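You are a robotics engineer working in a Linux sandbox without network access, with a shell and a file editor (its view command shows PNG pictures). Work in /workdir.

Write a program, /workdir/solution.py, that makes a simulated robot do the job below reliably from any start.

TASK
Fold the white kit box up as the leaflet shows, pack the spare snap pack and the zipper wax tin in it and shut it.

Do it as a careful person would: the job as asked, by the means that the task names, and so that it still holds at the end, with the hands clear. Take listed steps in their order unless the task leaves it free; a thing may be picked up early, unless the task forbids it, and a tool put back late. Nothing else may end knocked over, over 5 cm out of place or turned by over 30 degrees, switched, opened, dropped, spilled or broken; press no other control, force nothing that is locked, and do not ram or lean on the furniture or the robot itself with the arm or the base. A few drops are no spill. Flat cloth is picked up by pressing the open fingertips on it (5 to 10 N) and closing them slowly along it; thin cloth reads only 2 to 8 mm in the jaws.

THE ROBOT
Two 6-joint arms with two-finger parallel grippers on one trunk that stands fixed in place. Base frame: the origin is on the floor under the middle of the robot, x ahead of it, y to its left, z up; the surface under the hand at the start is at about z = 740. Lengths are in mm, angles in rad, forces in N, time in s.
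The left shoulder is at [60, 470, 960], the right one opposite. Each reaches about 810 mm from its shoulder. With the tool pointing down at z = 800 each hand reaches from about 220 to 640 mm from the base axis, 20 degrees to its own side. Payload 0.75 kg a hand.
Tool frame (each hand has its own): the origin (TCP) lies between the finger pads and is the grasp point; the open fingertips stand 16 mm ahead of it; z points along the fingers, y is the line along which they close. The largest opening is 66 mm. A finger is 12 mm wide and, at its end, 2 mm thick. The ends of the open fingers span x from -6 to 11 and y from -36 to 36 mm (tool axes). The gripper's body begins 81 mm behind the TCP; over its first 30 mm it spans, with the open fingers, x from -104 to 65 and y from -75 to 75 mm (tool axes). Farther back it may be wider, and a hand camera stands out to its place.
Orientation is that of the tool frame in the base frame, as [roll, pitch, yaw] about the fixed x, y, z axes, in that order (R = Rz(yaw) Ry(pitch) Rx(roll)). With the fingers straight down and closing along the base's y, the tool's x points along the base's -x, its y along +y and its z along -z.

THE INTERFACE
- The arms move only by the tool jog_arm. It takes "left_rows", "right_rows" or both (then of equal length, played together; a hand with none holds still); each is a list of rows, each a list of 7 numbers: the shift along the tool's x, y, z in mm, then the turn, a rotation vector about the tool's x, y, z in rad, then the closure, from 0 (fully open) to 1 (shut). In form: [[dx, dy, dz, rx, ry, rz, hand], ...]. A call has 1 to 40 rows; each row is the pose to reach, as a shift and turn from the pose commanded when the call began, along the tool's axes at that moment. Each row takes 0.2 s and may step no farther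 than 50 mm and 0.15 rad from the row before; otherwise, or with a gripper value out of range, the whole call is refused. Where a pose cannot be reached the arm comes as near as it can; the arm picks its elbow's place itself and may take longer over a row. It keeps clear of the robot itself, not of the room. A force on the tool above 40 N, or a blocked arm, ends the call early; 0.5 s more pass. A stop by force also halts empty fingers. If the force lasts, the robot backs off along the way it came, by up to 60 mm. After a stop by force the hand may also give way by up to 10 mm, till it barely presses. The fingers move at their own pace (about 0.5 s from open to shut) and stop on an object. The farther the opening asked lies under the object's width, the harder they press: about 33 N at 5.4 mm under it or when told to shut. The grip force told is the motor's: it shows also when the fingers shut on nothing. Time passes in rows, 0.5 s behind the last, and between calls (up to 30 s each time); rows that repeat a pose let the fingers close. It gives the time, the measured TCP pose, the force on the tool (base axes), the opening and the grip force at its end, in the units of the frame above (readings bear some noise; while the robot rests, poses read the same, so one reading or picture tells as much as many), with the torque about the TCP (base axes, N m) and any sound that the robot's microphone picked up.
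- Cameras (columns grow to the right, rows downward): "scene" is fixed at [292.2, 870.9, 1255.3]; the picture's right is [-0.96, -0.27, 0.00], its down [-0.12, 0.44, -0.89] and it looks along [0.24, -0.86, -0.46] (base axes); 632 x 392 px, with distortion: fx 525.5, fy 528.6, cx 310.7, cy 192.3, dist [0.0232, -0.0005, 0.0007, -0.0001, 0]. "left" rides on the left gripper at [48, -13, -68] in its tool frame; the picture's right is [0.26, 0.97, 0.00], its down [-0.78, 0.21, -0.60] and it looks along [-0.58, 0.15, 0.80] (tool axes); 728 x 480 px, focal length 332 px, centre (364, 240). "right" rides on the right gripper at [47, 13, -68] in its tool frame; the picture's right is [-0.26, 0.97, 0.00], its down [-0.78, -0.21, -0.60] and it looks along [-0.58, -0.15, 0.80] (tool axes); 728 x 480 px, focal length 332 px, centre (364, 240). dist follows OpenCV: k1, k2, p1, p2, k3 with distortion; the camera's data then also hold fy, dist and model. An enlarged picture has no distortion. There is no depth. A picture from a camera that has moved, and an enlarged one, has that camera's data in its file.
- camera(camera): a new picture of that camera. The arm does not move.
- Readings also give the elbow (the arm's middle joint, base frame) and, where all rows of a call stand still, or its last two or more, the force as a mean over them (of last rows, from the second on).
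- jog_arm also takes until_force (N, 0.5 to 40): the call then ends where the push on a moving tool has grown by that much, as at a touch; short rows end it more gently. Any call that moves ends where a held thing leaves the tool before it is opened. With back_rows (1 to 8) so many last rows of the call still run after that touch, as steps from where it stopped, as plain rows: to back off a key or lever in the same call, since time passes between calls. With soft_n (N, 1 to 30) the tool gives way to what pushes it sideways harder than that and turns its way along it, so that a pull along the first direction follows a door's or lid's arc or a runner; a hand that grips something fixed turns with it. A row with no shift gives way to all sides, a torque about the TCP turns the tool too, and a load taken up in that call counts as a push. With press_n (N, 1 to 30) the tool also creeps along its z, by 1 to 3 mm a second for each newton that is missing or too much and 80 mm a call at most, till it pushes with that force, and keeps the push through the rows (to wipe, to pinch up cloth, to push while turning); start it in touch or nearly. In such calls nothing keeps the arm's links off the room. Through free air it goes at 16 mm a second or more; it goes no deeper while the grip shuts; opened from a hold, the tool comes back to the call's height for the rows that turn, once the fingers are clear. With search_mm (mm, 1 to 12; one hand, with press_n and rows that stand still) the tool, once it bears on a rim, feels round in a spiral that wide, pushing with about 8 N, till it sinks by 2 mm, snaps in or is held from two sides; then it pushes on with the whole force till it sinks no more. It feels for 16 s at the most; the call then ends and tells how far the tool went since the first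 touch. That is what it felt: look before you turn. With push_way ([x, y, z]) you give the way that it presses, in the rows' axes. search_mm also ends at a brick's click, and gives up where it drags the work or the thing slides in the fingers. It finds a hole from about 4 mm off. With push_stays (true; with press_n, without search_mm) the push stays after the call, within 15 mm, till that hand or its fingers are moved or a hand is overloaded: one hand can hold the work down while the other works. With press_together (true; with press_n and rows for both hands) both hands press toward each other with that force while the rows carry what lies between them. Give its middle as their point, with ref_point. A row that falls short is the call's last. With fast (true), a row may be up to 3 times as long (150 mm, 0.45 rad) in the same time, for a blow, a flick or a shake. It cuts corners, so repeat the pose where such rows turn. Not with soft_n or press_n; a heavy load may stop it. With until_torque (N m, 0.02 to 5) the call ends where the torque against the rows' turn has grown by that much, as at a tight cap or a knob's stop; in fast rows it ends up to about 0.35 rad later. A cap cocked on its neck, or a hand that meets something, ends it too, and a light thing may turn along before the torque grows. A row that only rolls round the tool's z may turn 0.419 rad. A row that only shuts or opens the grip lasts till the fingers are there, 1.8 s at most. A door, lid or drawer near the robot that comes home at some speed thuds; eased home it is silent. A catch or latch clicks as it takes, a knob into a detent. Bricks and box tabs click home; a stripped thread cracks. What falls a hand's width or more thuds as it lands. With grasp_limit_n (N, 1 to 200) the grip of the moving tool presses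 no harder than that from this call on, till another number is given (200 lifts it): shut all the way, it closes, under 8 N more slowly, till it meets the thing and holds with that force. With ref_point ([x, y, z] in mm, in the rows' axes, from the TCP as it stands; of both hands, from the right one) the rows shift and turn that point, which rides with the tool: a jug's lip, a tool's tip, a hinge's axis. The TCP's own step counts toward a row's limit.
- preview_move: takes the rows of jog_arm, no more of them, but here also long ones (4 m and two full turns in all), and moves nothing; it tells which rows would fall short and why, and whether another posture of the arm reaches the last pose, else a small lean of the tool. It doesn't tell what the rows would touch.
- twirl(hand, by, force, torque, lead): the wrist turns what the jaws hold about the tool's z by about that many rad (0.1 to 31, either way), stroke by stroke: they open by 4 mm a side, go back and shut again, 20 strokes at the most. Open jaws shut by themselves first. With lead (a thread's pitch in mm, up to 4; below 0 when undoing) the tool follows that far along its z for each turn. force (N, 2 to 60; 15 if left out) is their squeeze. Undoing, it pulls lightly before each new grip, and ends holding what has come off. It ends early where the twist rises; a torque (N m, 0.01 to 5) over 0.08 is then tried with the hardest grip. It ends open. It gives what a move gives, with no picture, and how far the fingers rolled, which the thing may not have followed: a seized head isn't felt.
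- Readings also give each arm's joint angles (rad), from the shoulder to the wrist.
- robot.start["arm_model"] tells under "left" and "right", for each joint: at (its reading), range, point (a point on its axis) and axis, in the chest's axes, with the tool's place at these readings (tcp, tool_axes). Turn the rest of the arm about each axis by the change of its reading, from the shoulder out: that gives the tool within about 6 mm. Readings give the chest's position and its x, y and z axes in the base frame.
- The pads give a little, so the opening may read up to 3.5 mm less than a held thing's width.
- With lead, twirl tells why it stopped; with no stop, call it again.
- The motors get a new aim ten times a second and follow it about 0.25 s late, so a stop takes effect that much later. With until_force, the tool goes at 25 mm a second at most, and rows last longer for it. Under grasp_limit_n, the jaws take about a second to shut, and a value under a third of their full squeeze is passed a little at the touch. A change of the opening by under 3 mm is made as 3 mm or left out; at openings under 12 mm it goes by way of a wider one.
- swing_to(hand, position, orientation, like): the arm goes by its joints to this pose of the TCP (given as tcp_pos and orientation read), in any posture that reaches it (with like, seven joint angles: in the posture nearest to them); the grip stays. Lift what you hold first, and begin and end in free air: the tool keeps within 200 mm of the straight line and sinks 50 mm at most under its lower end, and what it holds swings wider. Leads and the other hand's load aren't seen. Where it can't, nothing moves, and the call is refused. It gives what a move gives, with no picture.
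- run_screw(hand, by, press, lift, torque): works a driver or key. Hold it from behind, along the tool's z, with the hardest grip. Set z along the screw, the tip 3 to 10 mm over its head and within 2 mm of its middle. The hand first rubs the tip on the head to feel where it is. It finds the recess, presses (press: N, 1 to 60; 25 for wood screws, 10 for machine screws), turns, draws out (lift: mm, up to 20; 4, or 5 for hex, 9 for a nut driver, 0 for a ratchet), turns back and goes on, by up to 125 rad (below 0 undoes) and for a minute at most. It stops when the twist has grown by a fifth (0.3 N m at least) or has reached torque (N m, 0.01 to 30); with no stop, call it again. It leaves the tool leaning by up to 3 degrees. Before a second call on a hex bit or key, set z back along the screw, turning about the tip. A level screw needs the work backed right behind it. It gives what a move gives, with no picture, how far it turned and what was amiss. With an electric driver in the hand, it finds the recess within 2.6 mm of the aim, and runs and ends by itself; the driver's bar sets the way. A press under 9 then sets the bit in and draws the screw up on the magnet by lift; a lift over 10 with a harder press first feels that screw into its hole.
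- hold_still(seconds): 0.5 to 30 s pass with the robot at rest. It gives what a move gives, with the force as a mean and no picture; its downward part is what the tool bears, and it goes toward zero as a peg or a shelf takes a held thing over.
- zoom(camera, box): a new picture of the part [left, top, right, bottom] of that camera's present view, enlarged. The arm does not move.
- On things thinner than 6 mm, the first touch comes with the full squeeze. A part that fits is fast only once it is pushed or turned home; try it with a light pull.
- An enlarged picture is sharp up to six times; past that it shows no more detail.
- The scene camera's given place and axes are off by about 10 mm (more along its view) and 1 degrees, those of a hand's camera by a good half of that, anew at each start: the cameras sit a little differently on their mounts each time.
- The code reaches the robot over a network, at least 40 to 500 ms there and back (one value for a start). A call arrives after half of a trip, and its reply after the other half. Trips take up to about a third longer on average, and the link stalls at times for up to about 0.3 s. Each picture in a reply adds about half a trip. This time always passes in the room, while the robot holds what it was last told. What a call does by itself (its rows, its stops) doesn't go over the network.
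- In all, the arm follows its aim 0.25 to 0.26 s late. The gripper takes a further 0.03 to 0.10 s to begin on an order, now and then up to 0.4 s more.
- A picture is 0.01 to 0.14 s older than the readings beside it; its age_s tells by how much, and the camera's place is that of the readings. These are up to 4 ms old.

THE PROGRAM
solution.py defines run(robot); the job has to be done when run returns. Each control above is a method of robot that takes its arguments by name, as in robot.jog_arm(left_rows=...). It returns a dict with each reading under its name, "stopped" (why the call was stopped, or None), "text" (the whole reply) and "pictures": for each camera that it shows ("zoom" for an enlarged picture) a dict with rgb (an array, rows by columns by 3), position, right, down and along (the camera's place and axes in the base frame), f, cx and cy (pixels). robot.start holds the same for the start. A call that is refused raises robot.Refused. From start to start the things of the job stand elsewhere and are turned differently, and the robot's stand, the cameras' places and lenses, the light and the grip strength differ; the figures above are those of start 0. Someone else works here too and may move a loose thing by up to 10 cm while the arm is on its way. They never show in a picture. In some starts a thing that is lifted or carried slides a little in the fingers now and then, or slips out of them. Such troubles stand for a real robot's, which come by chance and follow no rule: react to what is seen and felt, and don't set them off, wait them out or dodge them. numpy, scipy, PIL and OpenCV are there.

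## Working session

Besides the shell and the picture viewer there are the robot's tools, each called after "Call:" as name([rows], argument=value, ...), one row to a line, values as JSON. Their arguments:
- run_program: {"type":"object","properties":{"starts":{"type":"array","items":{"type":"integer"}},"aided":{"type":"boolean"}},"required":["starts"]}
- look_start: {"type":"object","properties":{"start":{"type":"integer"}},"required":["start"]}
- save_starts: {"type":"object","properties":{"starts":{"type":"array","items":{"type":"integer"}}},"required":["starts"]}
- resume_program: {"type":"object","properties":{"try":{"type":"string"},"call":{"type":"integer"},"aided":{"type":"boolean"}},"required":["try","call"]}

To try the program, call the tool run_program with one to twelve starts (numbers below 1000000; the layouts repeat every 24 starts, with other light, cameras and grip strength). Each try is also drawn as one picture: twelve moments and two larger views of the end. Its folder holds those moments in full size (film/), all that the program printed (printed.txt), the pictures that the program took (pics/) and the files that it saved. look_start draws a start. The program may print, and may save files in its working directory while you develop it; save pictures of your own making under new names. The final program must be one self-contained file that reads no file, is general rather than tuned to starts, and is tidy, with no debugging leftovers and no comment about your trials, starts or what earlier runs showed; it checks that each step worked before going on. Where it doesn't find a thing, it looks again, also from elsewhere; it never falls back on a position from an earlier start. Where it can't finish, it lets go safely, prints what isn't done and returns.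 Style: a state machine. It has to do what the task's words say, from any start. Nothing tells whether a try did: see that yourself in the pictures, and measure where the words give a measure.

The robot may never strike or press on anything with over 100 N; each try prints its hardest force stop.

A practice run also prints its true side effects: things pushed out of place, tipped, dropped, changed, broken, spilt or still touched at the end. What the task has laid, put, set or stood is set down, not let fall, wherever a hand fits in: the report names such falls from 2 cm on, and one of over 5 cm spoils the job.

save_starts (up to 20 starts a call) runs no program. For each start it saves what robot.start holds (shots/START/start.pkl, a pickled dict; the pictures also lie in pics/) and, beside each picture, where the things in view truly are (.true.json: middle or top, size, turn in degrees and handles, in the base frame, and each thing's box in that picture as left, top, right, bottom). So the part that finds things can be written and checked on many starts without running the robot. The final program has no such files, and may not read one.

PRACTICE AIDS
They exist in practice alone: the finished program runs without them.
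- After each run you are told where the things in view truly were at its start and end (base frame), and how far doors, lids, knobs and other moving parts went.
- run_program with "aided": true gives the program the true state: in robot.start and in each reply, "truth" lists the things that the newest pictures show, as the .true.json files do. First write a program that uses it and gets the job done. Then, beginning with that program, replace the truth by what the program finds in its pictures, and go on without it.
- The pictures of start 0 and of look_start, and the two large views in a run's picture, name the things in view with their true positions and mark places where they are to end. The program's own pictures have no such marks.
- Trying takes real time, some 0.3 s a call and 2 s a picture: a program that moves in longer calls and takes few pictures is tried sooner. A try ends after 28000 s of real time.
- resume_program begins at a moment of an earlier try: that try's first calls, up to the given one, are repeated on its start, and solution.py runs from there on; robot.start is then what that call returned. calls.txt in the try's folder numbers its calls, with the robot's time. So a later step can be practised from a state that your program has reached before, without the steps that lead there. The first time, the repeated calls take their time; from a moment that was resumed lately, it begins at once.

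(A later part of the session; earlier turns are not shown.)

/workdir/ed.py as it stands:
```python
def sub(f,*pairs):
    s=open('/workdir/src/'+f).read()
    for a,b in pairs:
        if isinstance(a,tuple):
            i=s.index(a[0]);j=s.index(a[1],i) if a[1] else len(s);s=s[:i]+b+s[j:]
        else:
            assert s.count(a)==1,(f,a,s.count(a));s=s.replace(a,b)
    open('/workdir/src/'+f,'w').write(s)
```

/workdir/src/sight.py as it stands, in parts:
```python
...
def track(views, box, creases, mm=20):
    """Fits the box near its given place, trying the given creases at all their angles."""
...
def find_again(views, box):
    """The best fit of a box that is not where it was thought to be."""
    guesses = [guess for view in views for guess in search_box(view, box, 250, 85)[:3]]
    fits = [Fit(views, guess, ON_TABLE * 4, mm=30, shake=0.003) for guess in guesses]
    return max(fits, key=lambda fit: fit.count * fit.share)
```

Call:
run_program(starts=[6,7,9,11,16,17,19,20], aided=true)

```text
start 6: the program ran to its end; ended at 1790 s after 1062 calls; force stops 0; side effects: none; picture: runs/060_start6/film.png
truly, at the start (base frame, mm): white kit box middle [477.0, -48.0, 741.0], turned 25.0 degrees; spare snap pack middle [430.0, -284.0, 749.0], turned 138.0 degrees; white kit box inside top [476.0, -47.0, 743.0], turned 25.0 degrees; zipper wax tin middle [322.0, -243.0, 749.0], turned 75.0 degrees; white kit box left lid wing middle [305.0, 76.0, 741.0], turned to 0.0 degrees (shut 90.0, open 0.0); white kit box left back ear middle [334.0, -13.0, 741.0], turned to 0.0 degrees (shut 90.0, open 0.0); white kit box lid middle [398.0, 117.0, 741.0], turned to -0.0 degrees (shut 90.0, open 0.0); white kit box back wall middle [436.0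, 37.0, 741.0], turned to -0.0 degrees (shut 90.0, open 0.0); white kit box left side middle [373.0, -97.0, 741.0], turned to 0.0 degrees (shut 90.0, open 0.0); white kit box left front ear middle [413.0, -181.0, 741.0], turned to -0.0 degrees (shut 90.0, open 0.0); white kit box lid flap middle [363.0, 194.0, 741.0], turned to 0.0 degrees (shut 90.0, open 0.0); white kit box inner wall middle [543.0, -189.0, 741.0], turned to -0.0 degrees (shut 90.0, open 0.0); white kit box wall top middle [530.0, -162.0, 741.0], turned to -0.0 degrees (shut 90.0, open 0.0); white kit box right lid wing middle [490.0, 164.0, 741.0], turned to 0.0 degrees (shut 90.0, open 0.0); white kit box front wall middle [517.0, -134.0, 741.0], turned to -0.0 degrees (shut 90.0, open 0.0); white kit box right back ear middle [540.0, 84.0, 741.0], turned to 0.0 degrees (shut 90.0, open 0.0)
truly, at the end (base frame, mm): white kit box middle [390.0, -62.0, 741.0], turned 21.0 degrees; white kit box wall top middle [413.0, -121.0, 797.0], turned to 83.2 degrees (shut 90.0, open 0.0); white kit box lid flap middle [410.0, -113.0, 788.0], turned to 92.2 degrees (shut 90.0, open 0.0); white kit box left lid wing middle [316.0, -88.0, 784.0], turned to 101.1 degrees (shut 90.0, open 0.0); white kit box left side middle [309.0, -93.0, 769.0], turned to 89.3 degrees (shut 90.0, open 0.0); white kit box lid middle [387.0, -54.0, 804.0], turned to 86.0 degrees (shut 90.0, open 0.0); white kit box front wall middle [414.0, -124.0, 769.0], turned to 89.5 degrees (shut 90.0, open 0.0); white kit box inner wall middle [412.0, -117.0, 770.0], turned to 96.0 degrees (shut 90.0, open 0.0); white kit box left back ear middle [313.0, -23.0, 769.0], turned to 89.4 degrees (shut 90.0, open 0.0); white kit box back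 wall middle [365.0, 2.0, 769.0], turned to 87.2 degrees (shut 90.0, open 0.0); white kit box right back ear middle [420.0, 18.0, 769.0], turned to 90.0 degrees (shut 90.0, open 0.0); white kit box right lid wing middle [464.0, -30.0, 784.0], turned to 93.0 degrees (shut 90.0, open 0.0); white kit box right side middle [470.0, -30.0, 769.0], turned to 90.5 degrees (shut 90.0, open 0.0); kit box leaflet middle [727.0, 208.0, 873.0], turned -88.0 degrees; blue window panel middle [385.0, 565.0, 753.0], turned -90.0 degrees
truly, parts that move: white kit box left lid wing turns from 90 (shut) to 0 (open) degrees: 0 at the start, 0 to 171.8 on the way, 101.1 at the end; white kit box left back ear turns from 90 (shut) to 0 (open) degrees: 0 at the start, -22.5 to 163.5 on the way, 89.4 at the end; white kit box lid turns from 90 (shut) to 0 (open) degrees: -0 at the start, -0.2 to 86 on the way, 86 at the end; white kit box back wall turns from 90 (shut) to 0 (open) degrees: -0 at the start, -4 to 90.6 on the way, 87.2 at the end; white kit box left side turns from 90 (shut) to 0 (open) degrees: 0 at the start, 0 to 144.4 on the way, 89.3 at the end; white kit box left front ear turns from 90 (shut) to 0 (open) degrees: -0 at the start, -22.5 to 159.2 on the way, 89.6 at the end; white kit box lid flap turns from 90 (shut) to 0 (open) degrees: 0 at the start, 0 to 108.7 on the way, 92.2 at the end; white kit box inner wall turns from 90 (shut) to 0 (open) degrees: -0 at the start, -0 to 100.7 on the way, 96 at the end

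start 7: the program ran to its end; ended at 1142 s after 476 calls; force stops 0; side effects: none; picture: runs/060_start7/film.png
truly, at the start (base frame, mm): white kit box middle [447.0, -22.0, 741.0], turned 21.0 degrees; spare snap pack middle [451.0, -282.0, 749.0], turned -133.0 degrees; white kit box inside top [447.0, -20.0, 743.0], turned 21.0 degrees; zipper wax tin middle [341.0, -242.0, 749.0], turned 56.0 degrees; white kit box back wall middle [414.0, 66.0, 741.0], turned to -0.0 degrees (shut 90.0, open 0.0); white kit box left back ear middle [308.0, 24.0, 741.0], turned to 0.0 degrees (shut 90.0, open 0.0); white kit box left lid wing middle [286.0, 116.0, 741.0], turned to 0.0 degrees (shut 90.0, open 0.0); white kit box lid middle [382.0, 150.0, 741.0], turned to 0.0 degrees (shut 90.0, open 0.0); white kit box left side middle [340.0, -62.0, 741.0], turned to 0.0 degrees (shut 90.0, open 0.0); white kit box lid flap middle [353.0, 228.0, 741.0], turned to 0.0 degrees (shut 90.0, open 0.0); white kit box right lid wing middle [477.0, 188.0, 741.0], turned to 0.0 degrees (shut 90.0, open 0.0); white kit box right back ear middle [521.0, 105.0, 741.0], turned to 0.0 degrees (shut 90.0, open 0.0); white kit box right side middle [554.0, 18.0, 741.0], turned to 0.0 degrees (shut 90.0, open 0.0); white kit box left front ear middle [373.0, -149.0, 741.0], turned to -0.0 degrees (shut 90.0, open 0.0); white kit box front wall middle [480.0, -110.0, 741.0], turned to -0.0 degrees (shut 90.0, open 0.0); white kit box inner wall middle [502.0, -168.0, 741.0], turned to -0.0 degrees (shut 90.0, open 0.0)
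truly, at the end (base frame, mm): white kit box middle [391.0, -51.0, 742.0], turned 21.0 degrees; spare snap pack middle [451.0, -282.0, 749.0], turned -133.0 degrees; white kit box inside top [391.0, -50.0, 743.0], turned 21.0 degrees; zipper wax tin middle [336.0, -247.0, 749.0], turned 61.0 degrees; white kit box lid flap middle [300.0, 188.0, 762.0], turned to 60.7 degrees (shut 90.0, open 0.0); white kit box wall top middle [414.0, -110.0, 797.0], turned to 88.6 degrees (shut 90.0, open 0.0); white kit box left front ear middle [361.0, -131.0, 769.0], turned to 89.6 degrees (shut 90.0, open 0.0); white kit box right lid wing middle [400.0, 152.0, 762.0], turned to 93.3 degrees (shut 90.0, open 0.0); white kit box front wall middle [415.0, -114.0, 769.0], turned to 89.5 degrees (shut 90.0, open 0.0); white kit box inner wall middle [413.0, -107.0, 770.0], turned to 90.7 degrees (shut 90.0, open 0.0); white kit box left side middle [310.0, -82.0, 769.0], turned to 90.0 degrees (shut 90.0, open 0.0); white kit box lid middle [326.0, 120.0, 742.0], turned to 0.0 degrees (shut 90.0, open 0.0); white kit box left lid wing middle [252.0, 95.0, 762.0], turned to 101.4 degrees (shut 90.0, open 0.0); white kit box right front ear middle [467.0, -90.0, 769.0], turned to 89.6 degrees (shut 90.0, open 0.0); white kit box left back ear middle [316.0, -14.0, 769.0], turned to 93.0 degrees (shut 90.0, open 0.0); white kit box right back ear middle [422.0, 27.0, 769.0], turned to 92.3 degrees (shut 90.0, open 0.0)
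truly, parts that move: white kit box back wall turns from 90 (shut) to 0 (open) degrees: -0 at the start, -4.1 to 0.3 on the way, -0 at the end; white kit box left back ear turns from 90 (shut) to 0 (open) degrees: 0 at the start, -37.4 to 158.3 on the way, 93 at the end; white kit box left lid wing turns from 90 (shut) to 0 (open) degrees: 0 at the start, 0 to 171.3 on the way, 101.4 at the end; white kit box lid turns from 90 (shut) to 0 (open) degrees: 0 at the start, -0.1 to 3.1 on the way, 0 at the end; white kit box left side turns from 90 (shut) to 0 (open) degrees: 0 at the start, 0 to 149.1 on the way, 90 at the end; white kit box lid flap turns from 90 (shut) to 0 (open) degrees: 0 at the start, 0 to 108.5 on the way, 60.7 at the end; white kit box right lid wing turns from 90 (shut) to 0 (open) degrees: 0 at the start, 0 to 158.3 on the way, 93.3 at the end; white kit box right back ear turns from 90 (shut) to 0 (open) degrees: 0 at the start, -50.6 to 158.4 on the way, 92.3 at the end

start 9: the program ran to its end; ended at 847 s after 421 calls; force stops 0; side effects: none; picture: runs/060_start9/film.png
truly, at the start (base frame, mm): white kit box middle [453.0, 70.0, 741.0], turned 13.0 degrees; spare snap pack middle [429.0, -223.0, 749.0], turned -169.0 degrees; white kit box inside top [453.0, 72.0, 743.0], turned 13.0 degrees; zipper wax tin middle [336.0, -224.0, 749.0], turned 113.0 degrees; white kit box left back ear middle [322.0, 136.0, 741.0], turned to 0.0 degrees (shut 90.0, open 0.0); white kit box left side middle [342.0, 45.0, 741.0], turned to 0.0 degrees (shut 90.0, open 0.0); white kit box left lid wing middle [313.0, 229.0, 741.0], turned to 0.0 degrees (shut 90.0, open 0.0); white kit box back wall middle [433.0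, 162.0, 741.0], turned to -0.0 degrees (shut 90.0, open 0.0); white kit box lid middle [414.0, 249.0, 741.0], turned to 0.0 degrees (shut 90.0, open 0.0); white kit box left front ear middle [362.0, -45.0, 741.0], turned to -0.0 degrees (shut 90.0, open 0.0); white kit box inner wall middle [487.0, -82.0, 741.0], turned to -0.0 degrees (shut 90.0, open 0.0); white kit box front wall middle [474.0, -22.0, 741.0], turned to -0.0 degrees (shut 90.0, open 0.0); white kit box wall top middle [480.0, -52.0, 741.0], turned to -0.0 degrees (shut 90.0, open 0.0); white kit box lid flap middle [395.0, 331.0, 741.0], turned to 0.0 degrees (shut 90.0, open 0.0); white kit box right back ear middle [545.0, 185.0, 741.0], turned to 0.0 degrees (shut 90.0, open 0.0); white kit box right side middle [565.0, 95.0, 741.0], turned to 0.0 degrees (shut 90.0, open 0.0)
truly, at the end (base frame, mm): white kit box middle [320.0, 33.0, 742.0], turned -13.0 degrees; spare snap pack middle [429.0, -223.0, 749.0], turned -169.0 degrees; white kit box inside top [320.0, 35.0, 743.0], turned -13.0 degrees; zipper wax tin middle [336.0, -224.0, 749.0], turned 113.0 degrees; white kit box lid middle [362.0, 211.0, 742.0], turned to -0.0 degrees (shut 90.0, open 0.0); white kit box left back ear middle [279.0, 107.0, 769.0], turned to 91.4 degrees (shut 90.0, open 0.0); white kit box left lid wing middle [263.0, 238.0, 742.0], turned to 0.2 degrees (shut 90.0, open 0.0); white kit box lid flap middle [382.0, 293.0, 742.0], turned to 0.1 degrees (shut 90.0, open 0.0); white kit box back wall middle [342.0, 125.0, 742.0], turned to 0.0 degrees (shut 90.0, open 0.0); white kit box right back ear middle [390.0, 79.0, 769.0], turned to 94.9 degrees (shut 90.0, open 0.0); white kit box wall top middle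 [305.0, -29.0, 797.0], turned to 89.3 degrees (shut 90.0, open 0.0); white kit box right lid wing middle [463.0, 191.0, 742.0], turned to 0.0 degrees (shut 90.0, open 0.0); white kit box right front ear middle [361.0, -42.0, 769.0], turned to 89.6 degrees (shut 90.0, open 0.0); white kit box left side middle [236.0, 53.0, 769.0], turned to 89.4 degrees (shut 90.0, open 0.0); white kit box front wall middle [305.0, -32.0, 769.0], turned to 89.5 degrees (shut 90.0, open 0.0); white kit box inner wall middle [306.0, -25.0, 769.0], turned to 90.0 degrees (shut 90.0, open 0.0)
truly, parts that move: white kit box left back ear turns from 90 (shut) to 0 (open) degrees: 0 at the start, -41.9 to 159.6 on the way, 91.4 at the end; white kit box left side turns from 90 (shut) to 0 (open) degrees: 0 at the start, 0 to 150.3 on the way, 89.4 at the end; white kit box left lid wing turns from 90 (shut) to 0 (open) degrees: 0 at the start, 0 to 0.2 on the way, 0.2 at the end; white kit box back wall turns from 90 (shut) to 0 (open) degrees: -0 at the start, -1.3 to 0.5 on the way, 0 at the end; white kit box lid turns from 90 (shut) to 0 (open) degrees: 0 at the start, -0.1 to 1.1 on the way, -0 at the end; white kit box left front ear turns from 90 (shut) to 0 (open) degrees: -0 at the start, -42 to 152.4 on the way, 89.6 at the end; white kit box inner wall turns from 90 (shut) to 0 (open) degrees: -0 at the start, -0 to 101 on the way, 90 at the end; white kit box front wall turns from 90 (shut) to 0 (open) degrees: -0 at the start, -0.3 to 90.5 on the way, 89.5 at the end

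start 11: the program ran to its end; ended at 478 s after 193 calls; force stops 0; side effects: none; picture: runs/060_start11/film.png
truly, at the start (base frame, mm): white kit box middle [400.0, 32.0, 741.0], turned -29.0 degrees; spare snap pack middle [554.0, -212.0, 749.0], turned -9.0 degrees; white kit box inside top [401.0, 34.0, 743.0], turned -29.0 degrees; zipper wax tin middle [381.0, -226.0, 749.0], turned -29.0 degrees; white kit box left side middle [300.0, 88.0, 741.0], turned to -0.0 degrees (shut 90.0, open 0.0); white kit box left back ear middle [346.0, 169.0, 741.0], turned to 0.0 degrees (shut 90.0, open 0.0); white kit box back wall middle [446.0, 114.0, 741.0], turned to -0.0 degrees (shut 90.0, open 0.0); white kit box left front ear middle [255.0, 8.0, 741.0], turned to -0.0 degrees (shut 90.0, open 0.0); white kit box inner wall middle [323.0, -103.0, 741.0], turned to -0.0 degrees (shut 90.0, open 0.0); white kit box front wall middle [354.0, -50.0, 741.0], turned to -0.0 degrees (shut 90.0, open 0.0); white kit box left lid wing middle [402.0, 245.0, 741.0], turned to 0.0 degrees (shut 90.0, open 0.0); white kit box wall top middle [338.0, -77.0, 741.0], turned to -0.0 degrees (shut 90.0, open 0.0); white kit box right front ear middle [454.0, -104.0, 741.0], turned to -0.0 degrees (shut 90.0, open 0.0); white kit box lid middle [490.0, 192.0, 741.0], turned to 0.0 degrees (shut 90.0, open 0.0); white kit box right side middle [499.0, -24.0, 741.0], turned to 0.0 degrees (shut 90.0, open 0.0); white kit box right back ear middle [545.0, 57.0, 741.0], turned to 0.0 degrees (shut 90.0, open 0.0)
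truly, at the end (base frame, mm): white kit box middle [344.0, -11.0, 742.0], turned -89.0 degrees; spare snap pack middle [554.0, -212.0, 749.0], turned -9.0 degrees; white kit box inside top [346.0, -11.0, 743.0], turned -89.0 degrees; zipper wax tin middle [381.0, -226.0, 749.0], turned -29.0 degrees; white kit box left side middle [343.0, 73.0, 769.0], turned to 93.3 degrees (shut 90.0, open 0.0); white kit box left front ear middle [255.0, 89.0, 770.0], turned to -35.4 degrees (shut 90.0, open 0.0); white kit box right side middle [346.0, -126.0, 742.0], turned to 0.1 degrees (shut 90.0, open 0.0); white kit box left back ear middle [430.0, 92.0, 770.0], turned to -35.3 degrees (shut 90.0, open 0.0); white kit box right front ear middle [254.0, -127.0, 742.0], turned to 0.0 degrees (shut 90.0, open 0.0); white kit box right back ear middle [439.0, -124.0, 742.0], turned to 0.0 degrees (shut 90.0, open 0.0); white kit box front wall middle [250.0, -13.0, 742.0], turned to 0.0 degrees (shut 90.0, open 0.0); white kit box left lid wing middle [529.0, 94.0, 742.0], turned to 0.0 degrees (shut 90.0, open 0.0); white kit box right lid wing middle [532.0, -111.0, 742.0], turned to 0.1 degrees (shut 90.0, open 0.0); white kit box wall top middle [219.0, -14.0, 742.0], turned to -0.0 degrees (shut 90.0, open 0.0); white kit box back wall middle [438.0, -10.0, 742.0], turned to 0.0 degrees (shut 90.0, open 0.0); white kit box inner wall middle [189.0, -14.0, 742.0], turned to -0.0 degrees (shut 90.0, open 0.0)
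truly, parts that move: white kit box left side turns from 90 (shut) to 0 (open) degrees: -0 at the start, -0 to 156.6 on the way, 93.3 at the end; white kit box left back ear turns from 90 (shut) to 0 (open) degrees: 0 at the start, -64.2 to 0 on the way, -35.3 at the end; white kit box back wall turns from 90 (shut) to 0 (open) degrees: -0 at the start, -0 to -0 on the way, 0 at the end; white kit box left front ear turns from 90 (shut) to 0 (open) degrees: -0 at the start, -64.2 to -0 on the way, -35.4 at the end; white kit box inner wall turns from 90 (shut) to 0 (open) degrees: -0 at the start, -0 to -0 on the way, -0 at the end; white kit box front wall turns from 90 (shut) to 0 (open) degrees: -0 at the start, -0 to 0.1 on the way, 0 at the end; white kit box left lid wing turns from 90 (shut) to 0 (open) degrees: 0 at the start, 0 to 0 on the way, 0 at the end; white kit box wall top turns from 90 (shut) to 0 (open) degrees: -0 at the start, -0 to -0 on the way, -0 at the end

start 16: the program ran to its end; ended at 480 s after 198 calls; force stops 0; side effects: none; picture: runs/060_start16/film.png
truly, at the start (base frame, mm): white kit box middle [424.0, 148.0, 741.0], turned 150.0 degrees; spare snap pack middle [529.0, -242.0, 749.0], turned 49.0 degrees; white kit box inside top [423.0, 147.0, 743.0], turned 150.0 degrees; zipper wax tin middle [436.0, -319.0, 749.0], turned 28.0 degrees; white kit box right back ear middle [279.0, 126.0, 741.0], turned to 0.0 degrees (shut 90.0, open 0.0); white kit box back wall middle [377.0, 67.0, 741.0], turned to 0.0 degrees (shut 90.0, open 0.0); white kit box right side middle [326.0, 206.0, 741.0], turned to -0.0 degrees (shut 90.0, open 0.0); white kit box right lid wing middle [242.0, 39.0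, 741.0], turned to 0.0 degrees (shut 90.0, open 0.0); white kit box lid middle [332.0, -10.0, 741.0], turned to 0.0 degrees (shut 90.0, open 0.0); white kit box lid flap middle [289.0, -83.0, 741.0], turned to -0.0 degrees (shut 90.0, open 0.0); white kit box left back ear middle [476.0, 11.0, 741.0], turned to 0.0 degrees (shut 90.0, open 0.0); white kit box right front ear middle [372.0, 285.0, 741.0], turned to -0.0 degrees (shut 90.0, open 0.0); white kit box front wall middle [472.0, 229.0, 741.0], turned to -0.0 degrees (shut 90.0, open 0.0); white kit box left side middle [523.0, 90.0, 741.0], turned to -0.0 degrees (shut 90.0, open 0.0); white kit box left lid wing middle [419.0, -64.0, 741.0], turned to 0.0 degrees (shut 90.0, open 0.0); white kit box wall top middle [487.0, 256.0, 741.0], turned to -0.0 degrees (shut 90.0, open 0.0)
truly, at the end (base frame, mm): white kit box middle [318.0, 44.0, 742.0], turned -94.0 degrees; spare snap pack middle [529.0, -242.0, 749.0], turned 49.0 degrees; white kit box inside top [320.0, 44.0, 743.0], turned -94.0 degrees; zipper wax tin middle [436.0, -319.0, 749.0], turned 28.0 degrees; white kit box left front ear middle [258.0, 161.0, 772.0], turned to 80.1 degrees (shut 90.0, open 0.0); white kit box left side middle [326.0, 158.0, 743.0], turned to 2.3 degrees (shut 90.0, open 0.0); white kit box left back ear middle [418.0, 152.0, 743.0], turned to 0.2 degrees (shut 90.0, open 0.0); white kit box right side middle [311.0, -69.0, 742.0], turned to 0.0 degrees (shut 90.0, open 0.0); white kit box right back ear middle [403.0, -75.0, 742.0], turned to 0.0 degrees (shut 90.0, open 0.0); white kit box right front ear middle [218.0, -63.0, 741.0], turned to -0.1 degrees (shut 90.0, open 0.0); white kit box left lid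 wing middle [511.0, 134.0, 742.0], turned to 0.1 degrees (shut 90.0, open 0.0); white kit box back wall middle [412.0, 38.0, 742.0], turned to 0.0 degrees (shut 90.0, open 0.0); white kit box front wall middle [224.0, 51.0, 741.0], turned to -0.1 degrees (shut 90.0, open 0.0); white kit box wall top middle [193.0, 53.0, 741.0], turned to -0.0 degrees (shut 90.0, open 0.0); white kit box right lid wing middle [497.0, -70.0, 742.0], turned to 0.0 degrees (shut 90.0, open 0.0); white kit box inner wall middle [163.0, 55.0, 741.0], turned to 0.0 degrees (shut 90.0, open 0.0)
truly, parts that move: white kit box right back ear turns from 90 (shut) to 0 (open) degrees: 0 at the start, 0 to 0 on the way, 0 at the end; white kit box back wall turns from 90 (shut) to 0 (open) degrees: 0 at the start, 0 to 0 on the way, 0 at the end; white kit box right side turns from 90 (shut) to 0 (open) degrees: -0 at the start, -0 to -0 on the way, 0 at the end; white kit box right lid wing turns from 90 (shut) to 0 (open) degrees: 0 at the start, -0.1 to 0 on the way, 0 at the end; white kit box lid turns from 90 (shut) to 0 (open) degrees: 0 at the start, 0 to 0.1 on the way, -0 at the end; white kit box lid flap turns from 90 (shut) to 0 (open) degrees: -0 at the start, -0 to -0 on the way, 0 at the end; white kit box left back ear turns from 90 (shut) to 0 (open) degrees: 0 at the start, 0 to 0.2 on the way, 0.2 at the end; white kit box right front ear turns from 90 (shut) to 0 (open) degrees: -0 at the start, -0.1 to -0 on the way, -0.1 at the end

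start 17: the program ran to its end; ended at 1736 s after 986 calls; force stops 0; side effects: none; picture: runs/060_start17/film.png
truly, at the start (base frame, mm): white kit box middle [457.0, 62.0, 741.0], turned -16.0 degrees; spare snap pack middle [411.0, -301.0, 749.0], turned 143.0 degrees; white kit box inside top [457.0, 63.0, 743.0], turned -16.0 degrees; zipper wax tin middle [359.0, -210.0, 749.0], turned -154.0 degrees; white kit box left side middle [347.0, 94.0, 741.0], turned to -0.0 degrees (shut 90.0, open 0.0); white kit box left front ear middle [321.0, 5.0, 741.0], turned to -0.0 degrees (shut 90.0, open 0.0); white kit box left back ear middle [374.0, 183.0, 741.0], turned to 0.0 degrees (shut 90.0, open 0.0); white kit box front wall middle [430.0, -29.0, 741.0], turned to -0.0 degrees (shut 90.0, open 0.0); white kit box wall top middle [421.0, -58.0, 741.0], turned to -0.0 degrees (shut 90.0, open 0.0); white kit box inner wall middle [413.0, -87.0, 741.0], turned to -0.0 degrees (shut 90.0, open 0.0); white kit box back wall middle [484.0, 152.0, 741.0], turned to -0.0 degrees (shut 90.0, open 0.0); white kit box left lid wing middle [412.0, 269.0, 741.0], turned to 0.0 degrees (shut 90.0, open 0.0); white kit box right side middle [566.0, 29.0, 741.0], turned to 0.0 degrees (shut 90.0, open 0.0); white kit box right front ear middle [540.0, -59.0, 741.0], turned to -0.0 degrees (shut 90.0, open 0.0); white kit box lid middle [509.0, 238.0, 741.0], turned to 0.0 degrees (shut 90.0, open 0.0); white kit box right back ear middle [593.0, 118.0, 741.0], turned to 0.0 degrees (shut 90.0, open 0.0)
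truly, at the end (base frame, mm): white kit box middle [439.0, -63.0, 741.0], turned 24.0 degrees; spare snap pack middle [409.0, -78.0, 752.0], turned -156.0 degrees; white kit box left lid wing middle [364.0, -93.0, 790.0], turned to 94.4 degrees (shut 90.0, open 0.0); white kit box left side middle [360.0, -98.0, 769.0], turned to 89.4 degrees (shut 90.0, open 0.0); white kit box wall top middle [465.0, -121.0, 797.0], turned to 82.4 degrees (shut 90.0, open 0.0); white kit box lid flap middle [461.0, -112.0, 799.0], turned to 94.3 degrees (shut 90.0, open 0.0); white kit box lid middle [435.0, -54.0, 809.0], turned to 81.3 degrees (shut 90.0, open 0.0); white kit box front wall middle [466.0, -124.0, 769.0], turned to 89.5 degrees (shut 90.0, open 0.0); white kit box inner wall middle [463.0, -117.0, 770.0], turned to 96.8 degrees (shut 90.0, open 0.0); white kit box right front ear middle [517.0, -97.0, 770.0], turned to 89.6 degrees (shut 90.0, open 0.0); white kit box back wall middle [411.0, 0.0, 769.0], turned to 86.8 degrees (shut 90.0, open 0.0); white kit box right lid wing middle [510.0, -29.0, 790.0], turned to 98.7 degrees (shut 90.0, open 0.0); white kit box right back ear middle [466.0, 19.0, 770.0], turned to 89.4 degrees (shut 90.0, open 0.0); white kit box right side middle [519.0, -27.0, 769.0], turned to 88.8 degrees (shut 90.0, open 0.0)
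truly, parts that move: white kit box left side turns from 90 (shut) to 0 (open) degrees: -0 at the start, -0 to 149.7 on the way, 89.4 at the end; white kit box left front ear turns from 90 (shut) to 0 (open) degrees: -0 at the start, -39.4 to 159.1 on the way, 89.6 at the end; white kit box left back ear turns from 90 (shut) to 0 (open) degrees: 0 at the start, -39.3 to 159.1 on the way, 89.4 at the end; white kit box front wall turns from 90 (shut) to 0 (open) degrees: -0 at the start, -0 to 90.5 on the way, 89.5 at the end; white kit box wall top turns from 90 (shut) to 0 (open) degrees: -0 at the start, -0 to 97.8 on the way, 82.4 at the end; white kit box inner wall turns from 90 (shut) to 0 (open) degrees: -0 at the start, -0 to 100.8 on the way, 96.8 at the end; white kit box back wall turns from 90 (shut) to 0 (open) degrees: -0 at the start, -4.5 to 90.6 on the way, 86.8 at the end; white kit box left lid wing turns from 90 (shut) to 0 (open) degrees: 0 at the start, 0 to 160.6 on the way, 94.4 at the end

start 19: the program ran to its end; ended at 1973 s after 982 calls; force stops 0; side effects: none; picture: runs/060_start19/film.png
truly, at the start (base frame, mm): white kit box middle [416.0, -7.0, 741.0], turned 6.0 degrees; spare snap pack middle [344.0, -257.0, 749.0], turned -98.0 degrees; white kit box inside top [415.0, -6.0, 743.0], turned 6.0 degrees; zipper wax tin middle [450.0, -261.0, 749.0], turned 97.0 degrees; white kit box left side middle [302.0, -19.0, 741.0], turned to 0.0 degrees (shut 90.0, open 0.0); white kit box back wall middle [406.0, 87.0, 741.0], turned to -0.0 degrees (shut 90.0, open 0.0); white kit box left back ear middle [293.0, 73.0, 741.0], turned to 0.0 degrees (shut 90.0, open 0.0); white kit box left front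 ear middle [312.0, -111.0, 741.0], turned to -0.0 degrees (shut 90.0, open 0.0); white kit box front wall middle [426.0, -101.0, 741.0], turned to -0.0 degrees (shut 90.0, open 0.0); white kit box left lid wing middle [294.0, 167.0, 741.0], turned to 0.0 degrees (shut 90.0, open 0.0); white kit box lid middle [396.0, 175.0, 741.0], turned to 0.0 degrees (shut 90.0, open 0.0); white kit box wall top middle [429.0, -132.0, 741.0], turned to -0.0 degrees (shut 90.0, open 0.0); white kit box right side middle [529.0, 5.0, 741.0], turned to 0.0 degrees (shut 90.0, open 0.0); white kit box right back ear middle [519.0, 97.0, 741.0], turned to 0.0 degrees (shut 90.0, open 0.0); white kit box inner wall middle [432.0, -162.0, 741.0], turned to -0.0 degrees (shut 90.0, open 0.0); white kit box right front ear middle [539.0, -87.0, 741.0], turned to -0.0 degrees (shut 90.0, open 0.0)
truly, at the end (base frame, mm): white kit box middle [391.0, -72.0, 742.0], turned 21.0 degrees; spare snap pack middle [344.0, -257.0, 749.0], turned -98.0 degrees; white kit box inside top [390.0, -71.0, 743.0], turned 21.0 degrees; zipper wax tin middle [450.0, -261.0, 749.0], turned 97.0 degrees; white kit box lid flap middle [317.0, 117.0, 876.0], turned to 56.8 degrees (shut 90.0, open 0.0); white kit box right lid wing middle [411.0, 93.0, 832.0], turned to 98.3 degrees (shut 90.0, open 0.0); white kit box lid middle [333.0, 74.0, 815.0], turned to -0.4 degrees (shut 90.0, open 0.0); white kit box wall top middle [414.0, -132.0, 796.0], turned to 91.4 degrees (shut 90.0, open 0.0); white kit box left lid wing middle [263.0, 36.0, 832.0], turned to 97.1 degrees (shut 90.0, open 0.0); white kit box left side middle [310.0, -104.0, 769.0], turned to 90.2 degrees (shut 90.0, open 0.0); white kit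 box front wall middle [415.0, -135.0, 769.0], turned to 89.5 degrees (shut 90.0, open 0.0); white kit box inner wall middle [412.0, -128.0, 769.0], turned to 87.9 degrees (shut 90.0, open 0.0); white kit box right front ear middle [467.0, -111.0, 769.0], turned to 89.6 degrees (shut 90.0, open 0.0); white kit box left back ear middle [315.0, -35.0, 769.0], turned to 92.6 degrees (shut 90.0, open 0.0); white kit box back wall middle [359.0, 10.0, 759.0], turned to 39.0 degrees (shut 90.0, open 0.0); white kit box right back ear middle [421.0, 6.0, 769.0], turned to 92.8 degrees (shut 90.0, open 0.0)
truly, parts that move: white kit box left side turns from 90 (shut) to 0 (open) degrees: 0 at the start, 0 to 152 on the way, 90.2 at the end; white kit box back wall turns from 90 (shut) to 0 (open) degrees: -0 at the start, -4 to 89.6 on the way, 39 at the end; white kit box left back ear turns from 90 (shut) to 0 (open) degrees: 0 at the start, -48.4 to 160 on the way, 92.6 at the end; white kit box left front ear turns from 90 (shut) to 0 (open) degrees: -0 at the start, -48.4 to 155.6 on the way, 89.6 at the end; white kit box front wall turns from 90 (shut) to 0 (open) degrees: -0 at the start, -0.8 to 90.5 on the way, 89.5 at the end; white kit box left lid wing turns from 90 (shut) to 0 (open) degrees: 0 at the start, 0 to 164.2 on the way, 97.1 at the end; white kit box lid turns from 90 (shut) to 0 (open) degrees: 0 at the start, -0.4 to 9.8 on the way, -0.4 at the end; white kit box wall top turns from 90 (shut) to 0 (open) degrees: -0 at the start, -0.1 to 97.8 on the way, 91.4 at the end

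start 20: the program ran to its end; ended at 1686 s after 1004 calls; force stops 0; side effects: none; picture: runs/060_start20/film.png
truly, at the start (base frame, mm): white kit box middle [463.0, 6.0, 741.0], turned 1.0 degrees; spare snap pack middle [494.0, -266.0, 749.0], turned 61.0 degrees; white kit box inside top [463.0, 8.0, 743.0], turned 1.0 degrees; zipper wax tin middle [401.0, -258.0, 749.0], turned 152.0 degrees; white kit box left back ear middle [347.0, 97.0, 741.0], turned to 0.0 degrees (shut 90.0, open 0.0); white kit box left side middle [349.0, 4.0, 741.0], turned to 0.0 degrees (shut 90.0, open 0.0); white kit box left lid wing middle [357.0, 190.0, 741.0], turned to 0.0 degrees (shut 90.0, open 0.0); white kit box back wall middle [461.0, 100.0, 741.0], turned to -0.0 degrees (shut 90.0, open 0.0); white kit box lid middle [460.0, 189.0, 741.0], turned to 0.0 degrees (shut 90.0, open 0.0); white kit box left front ear middle [351.0, -89.0, 741.0], turned to -0.0 degrees (shut 90.0, open 0.0); white kit box inner wall middle [466.0, -150.0, 741.0], turned to -0.0 degrees (shut 90.0, open 0.0); white kit box front wall middle [465.0, -88.0, 741.0], turned to -0.0 degrees (shut 90.0, open 0.0); white kit box lid flap middle [458.0, 274.0, 741.0], turned to 0.0 degrees (shut 90.0, open 0.0); white kit box wall top middle [465.0, -119.0, 741.0], turned to -0.0 degrees (shut 90.0, open 0.0); white kit box right back ear middle [575.0, 100.0, 741.0], turned to 0.0 degrees (shut 90.0, open 0.0); white kit box right lid wing middle [562.0, 194.0, 741.0], turned to 0.0 degrees (shut 90.0, open 0.0)
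truly, at the end (base frame, mm): white kit box middle [440.0, -76.0, 741.0], turned 21.0 degrees; spare snap pack middle [411.0, -83.0, 752.0], turned 20.0 degrees; white kit box inside top [439.0, -75.0, 743.0], turned 21.0 degrees; zipper wax tin middle [477.0, -55.0, 752.0], turned 174.0 degrees; white kit box left lid wing middle [338.0, -30.0, 846.0], turned to 97.4 degrees (shut 90.0, open 0.0); white kit box lid flap middle [413.0, -5.0, 917.0], turned to 58.0 degrees (shut 90.0, open 0.0); white kit box left side middle [359.0, -107.0, 769.0], turned to 89.9 degrees (shut 90.0, open 0.0); white kit box wall top middle [463.0, -136.0, 797.0], turned to 87.1 degrees (shut 90.0, open 0.0); white kit box lid middle [405.0, 17.0, 845.0], turned to 44.1 degrees (shut 90.0, open 0.0); white kit box front wall middle [464.0, -139.0, 769.0], turned to 89.5 degrees (shut 90.0, open 0.0); white kit box inner wall middle [461.0, -132.0, 770.0], turned to 92.2 degrees (shut 90.0, open 0.0); white kit box right lid wing middle [486.0, 26.0, 846.0], turned to 96.3 degrees (shut 90.0, open 0.0); white kit box left back ear middle [364.0, -38.0, 769.0], turned to 91.9 degrees (shut 90.0, open 0.0); white kit box back wall middle [410.0, 3.0, 762.0], turned to 48.9 degrees (shut 90.0, open 0.0); white kit box right back ear middle [471.0, 3.0, 769.0], turned to 90.1 degrees (shut 90.0, open 0.0); white kit box right side middle [521.0, -45.0, 769.0], turned to 89.1 degrees (shut 90.0, open 0.0)
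truly, parts that move: white kit box left back ear turns from 90 (shut) to 0 (open) degrees: 0 at the start, -30.8 to 160.4 on the way, 91.9 at the end; white kit box left side turns from 90 (shut) to 0 (open) degrees: 0 at the start, 0 to 147.7 on the way, 89.9 at the end; white kit box left lid wing turns from 90 (shut) to 0 (open) degrees: 0 at the start, 0 to 165.9 on the way, 97.4 at the end; white kit box back wall turns from 90 (shut) to 0 (open) degrees: -0 at the start, -1.6 to 90.7 on the way, 48.9 at the end; white kit box lid turns from 90 (shut) to 0 (open) degrees: 0 at the start, -0.1 to 79.2 on the way, 44.1 at the end; white kit box left front ear turns from 90 (shut) to 0 (open) degrees: -0 at the start, -30.9 to 158.8 on the way, 89.6 at the end; white kit box inner wall turns from 90 (shut) to 0 (open) degrees: -0 at the start, -0 to 103.7 on the way, 92.2 at the end; white kit box front wall turns from 90 (shut) to 0 (open) degrees: -0 at the start, -0 to 90.5 on the way, 89.5 at the end
```

```bash
cd /workdir
W=1300 python brief.py runs/060_start{6,7,9,11,16,17,19,20}
```

```text
060_start6 | findingbox@0 | side-1@37 SLIDE fit0.05 SLIDE s-=85 e--=-9 e-+=-9 | side1@95 s+=91 e+-=-32 e++=-32 | ear-11@121 e-+=95 | ear-1-1@149 e--=94 | ear11@175 s+=84 e++=93 | ear1-1@202 e+-=93 | front@229 CARRY front=48 | rollingfro@268 !click, click'] front=90 top=80 inner=100 fit0.58 | lockingtab@297 inner=96 fit0.56 | wing-1@309 CARRY fit0.45 fit0.46 w-=101 fit0.45 | wing1@358 w+=93 fit0.47 | flap@384 CARRY fit0.54 flap=60 fit0.46 | back@427 back=39 flap=56 fit0.43 fit0.29 fit0.45 fit0.30 fit0.43 (est back=12) fit0.11 fit0.43 fit0.30 fit0.38 <back: the box is not to be seen.> | gettingoni@520 fit0.44 fit0.40 fit0.44 fit0.36 fit0.43 fit0.25 fit0.35 fit0.39 fit0.32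 <recover: the box is not to be seen.> | gettingoni@596 fit0.43 fit0.32 fit0.43 fit0.44 fit0.43 fit0.28 fit0.35 fit0.40 fit0.42 <recover: the box is not to be seen.> | gettingoni#2@672 fit0.44 fit0.29 fit0.45 fit0.30 fit0.43 fit0.42 fit0.32 fit0.39 fit0.42 <recover: the box is not to be seen.> | gettingoni#3@748 fit0.45 | sparesnapp@756 fit0.44 fit0.46 | zipperwaxt@788 fit0.45 | loweringli@814 | tuckingfla@824 back=87 lid=80 flap=95 (est flap=112) fit0.24 <tuck: the box has slid away.> | gettingoni@834 lid=86 (est lid=76) fit0.31 (est lid=76) fit0.31 (est lid=76) fit0.31 (est lid=76) (est flap=61) fit0.30 (est lid=76) (est fl
060_start7 | findingbox@0 | side-1@38 SLIDE fit0.05 SLIDE fit0.13 s-=88 e--=-18 e-+=-18 | side1@105 CARRY s+=90 e+-=-26 e++=-26 | ear-11@146 s-=84 e-+=93 | ear-1-1@170 e--=93 | ear11@197 s+=85 e++=92 | ear1-1@225 e+-=92 | front@249 CARRY s+=90 front=47 | rollingfro@291 front=90 top=78 inner=101 (est top=62) (est inner=59) fit0.52 | lockingtab@316 !click, click'] top=89 inner=91 (est top=62) (est inner=59) fit0.51 | wing-1@328 CARRY (est top=62) (est inner=59) fit0.46 w-=102 (est top=62) (est inner=59) fit0.46 | wing1@371 w+=93 (est top=62) (est inner=59) fit0.52 | flap@397 CARRY (est top=62) (est inner=59) fit0.49 flap=61 (est top=62) (est inner=59) fit0.50 | back@436 <back: there is no place on the table where the hands have room for it.> | gettingoni@436 (est top=62) (est inner=59) fit0.49 | back#2@444 <back: there is no place on the table where the hands have room for it.> | gettingoni#2@444 (est top=62) (est inner=59) fit0.49 | back#3@452 <back: there is no place on the table where the hands have room for it.> | gettingoni#3@452 (est top=62) (est inner=59) fit0.48 | back#4@460 <back: there is no place on the table where the hands have room for it.>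 | gettingoni#4@460 (est top=62) (est inner=59) fit0.49 | back#5@468 <back: there is no place on the table where the hands have room for it.>
060_start9 | findingbox@0 | side-1@36 SLIDE fit0.12 s-=88 e--=-20 e-+=-20 | side1@82 CARRY s+=85 e+-=-11 e++=-11 | ear-11@126 s-=84 e-+=92 | ear-1-1@150 e--=90 | ear11@178 e++=95 | ear1-1@205 e+-=94 | front@233 CARRY s-=89 front=49 | rollingfro@273 front=90 top=79 inner=100 (est inner=56) | lockingtab@302 top=90 inner=89 (est top=74) (est inner=56) | lockingtab#2@316 (est top=75) (est inner=55) | rollingfro#2@330 (est top=80) (est inner=95) | lockingtab#3@355 (est top=75) (est inner=56) | lockingtab#4@368 (est top=74) (est inner=55) | rollingfro#3@380 (est top=73) (est inner=56) | lockingtab#5@407 (est top=73) (est inner=56) | lockingtab#6@421 END locking the tabs did not work
060_start11 | findingbox@0 | side-1@37 SLIDE fit0.12 s-=86 e--=-12 e-+=-12 (est s-=35) (est e--=11) (est e-+=11) | side-1#2@82 s-=91 e--=-29 e-+=-29 (est s-=29) (est e--=22) (est e-+=27) | side-1#3@109 (est s-=29) (est e--=26) (est e-+=27) | side-1#4@135 (est s-=28) (est e--=26) (est e-+=27) | side-1#5@164 e--=-35 e-+=-35 (est s-=26) (est e--=32) (est e-+=32) | side-1#6@193 END folding ('side', -1) did not work
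060_start16 | findingbox@0 | side-1@37 SLIDE fit0.08 SLIDE e--=71 | side-1#2@99 e--=75 | side-1#3@123 | side-1#4@148 | side-1#5@173 | side-1#6@198 END folding ('side', -1) did not work
060_start17 | findingbox@0 | side-1@36 SLIDE fit0.14 s-=88 e--=-19 e-+=-19 | side1@81 CARRY s+=84 e+-=-4 e++=-4 | ear-11@124 e-+=93 | ear-1-1@150 e--=94 | ear11@176 e++=93 | ear1-1@202 e+-=95 | front@230 CARRY s-=88 front=43 | rollingfro@272 !click, click'] front=90 top=79 inner=100 | lockingtab@301 | wing-1@315 CARRY fit0.59 w-=95 fit0.59 | wing1@358 w+=99 fit0.59 | flap@385 CARRY fit0.56 flap=60 fit0.57 | back@429 back=39 fit0.51 | sparesnapp@452 fit0.53 | zipperwaxt@478 fit0.53 | loweringli@506 | tuckingfla@518 back=86 lid=76 flap=95 (est flap=15) fit0.36 <tuck: the box has slid away.> | gettingoni@530 lid=81 (est flap=76) fit0.39 (est flap=112) fit0.38 (est flap=76) fit0.38 (est flap=112) fit0.40 (est flap=112) fit0.39 (est flap=112) fit0.39 (est flap=112) fit0.39 (est flap=112) fit0.40 (est flap=112) fit0.39 <recover: the box is not to be seen.> | gettingoni@606 (est flap=112) fit0.40 (est flap=112) fit0.41 (est flap=104) fit0.40 (est flap=112) fit0.39 (est flap=112) fit0.39 (est flap=112) fit0.38 (est flap=112) fit0.39 (est flap=112) fit0.39 (est flap=112) fit0.38 <recover: the box is not to be seen.> | gettingoni#2@682 (est flap=112) fit0.39 (est flap=112) fit0.40 (est flap=112) fit0.38 (est flap=112) fit0.40 (est flap=112) fit0.38 (est flap=112) fit0.38 (est flap=112) fit0.39 (est fl
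060_start19 | findingbox@0 | side-1@37 SLIDE fit0.08 SLIDE s-=89 e--=-24 e-+=-24 | side1@99 CARRY s+=88 e+-=-18 e++=-18 | ear-11@141 e-+=93 | ear-1-1@168 e--=92 | ear11@195 e++=93 | ear1-1@221 e+-=93 | front@247 CARRY s-=89 front=48 | rollingfro@286 !click, click'] front=90 top=80 inner=100 | lockingtab@314 top=91 inner=88 | wing-1@328 CARRY fit0.48 w-=97 fit0.48 | wing1@367 w+=98 fit0.51 | flap@391 CARRY flap=60 | back@432 back=39 fit0.39 fit0.37 fit0.37 fit0.40 fit0.40 fit0.43 fit0.42 fit0.42 fit0.42 <back: the box is not to be seen.> | gettingoni@526 fit0.43 fit0.31 fit0.41 fit0.43 fit0.44 fit0.43 fit0.35 fit0.43 fit0.44 <recover: the box is not to be seen.> | gettingoni@602 fit0.39 fit0.35 fit0.43 fit0.42 fit0.38 fit0.45 (est back=44) fit0.24 fit0.38 fit0.40 <recover: the box is not to be seen.> | gettingoni#2@678 fit0.42 fit0.43 fit0.44 fit0.44 fit0.39 fit0.43 fit0.41 fit0.38 fit0.41 <recover: the box is not to be seen.> | gettingoni#3@754 fit0.44 fit0.43 fit0.41 fit0.44 fit0.43 fit0.40 (est back=44) fit0.30 fit0.44 fit0.42 <recover: the box is not to be seen.> | gettingoni#4@830 fit0.41 fit0.39 fit0.40 fit0.42 fit0.39 fit0.43 fit0.43 fit0.41 fit0.41 <recover: the box is not to be seen.> | gettingoni#5@906 fit0.42 fit0.40 fit0.38 fit0.39 fit0.42 fit0.43 (est back=44) fit0.25 fit0.44 fit
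060_start20 | findingbox@0 | side-1@37 SLIDE fit0.14 s-=86 e--=-14 e-+=-14 | side1@85 CARRY s+=87 e+-=-14 e++=-14 | ear-11@123 e-+=93 | ear-1-1@150 e--=94 | ear11@177 e++=93 | ear1-1@204 e+-=95 | front@232 CARRY front=44 | rollingfro@275 !click, click'] front=90 top=80 inner=99 | lockingtab@306 top=87 inner=92 fit0.59 | wing-1@320 CARRY w-=98 | wing1@364 w+=96 | flap@388 CARRY flap=55 fit0.58 | back@431 back=39 fit0.43 fit0.44 fit0.46 | sparesnapp@468 fit0.47 | zipperwaxt@495 fit0.47 | loweringli@524 | tuckingfla@536 back=89 lid=72 flap=58 (est flap=-1) fit0.26 <tuck: the box has slid away.> | gettingoni@548 back=49 lid=44 (est back=90) (est lid=76) (est flap=64) fit0.24 (est back=90) (est lid=76) (est flap=64) fit0.25 (est back=90) (est lid=76) (est flap=72) fit0.24 (est back=90) (est lid=76) (est flap=71) fit0.19 (est back=90) (est lid=76) (est flap=72) fit0.25 (est back=90) (est lid=76) (est flap=67) fit0.23 (est back=90) (est lid=76) (est flap=80) fit0.19 (est back=90) (est lid=76) (est flap=67) fit0.23 (est back=90) (est lid=76) (est flap=72) fit0.24 <recover: the box is not to be seen.> | gettingoni@624 (est back=90) (est lid=76) (est flap=72) fit0.25 (est back=90) (est lid=76) (est flap=73) fit0.25 (est back=90) (est lid=76) (est flap=43) fit0.18 (est back=90) (est lid=76) (est flap=7
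```

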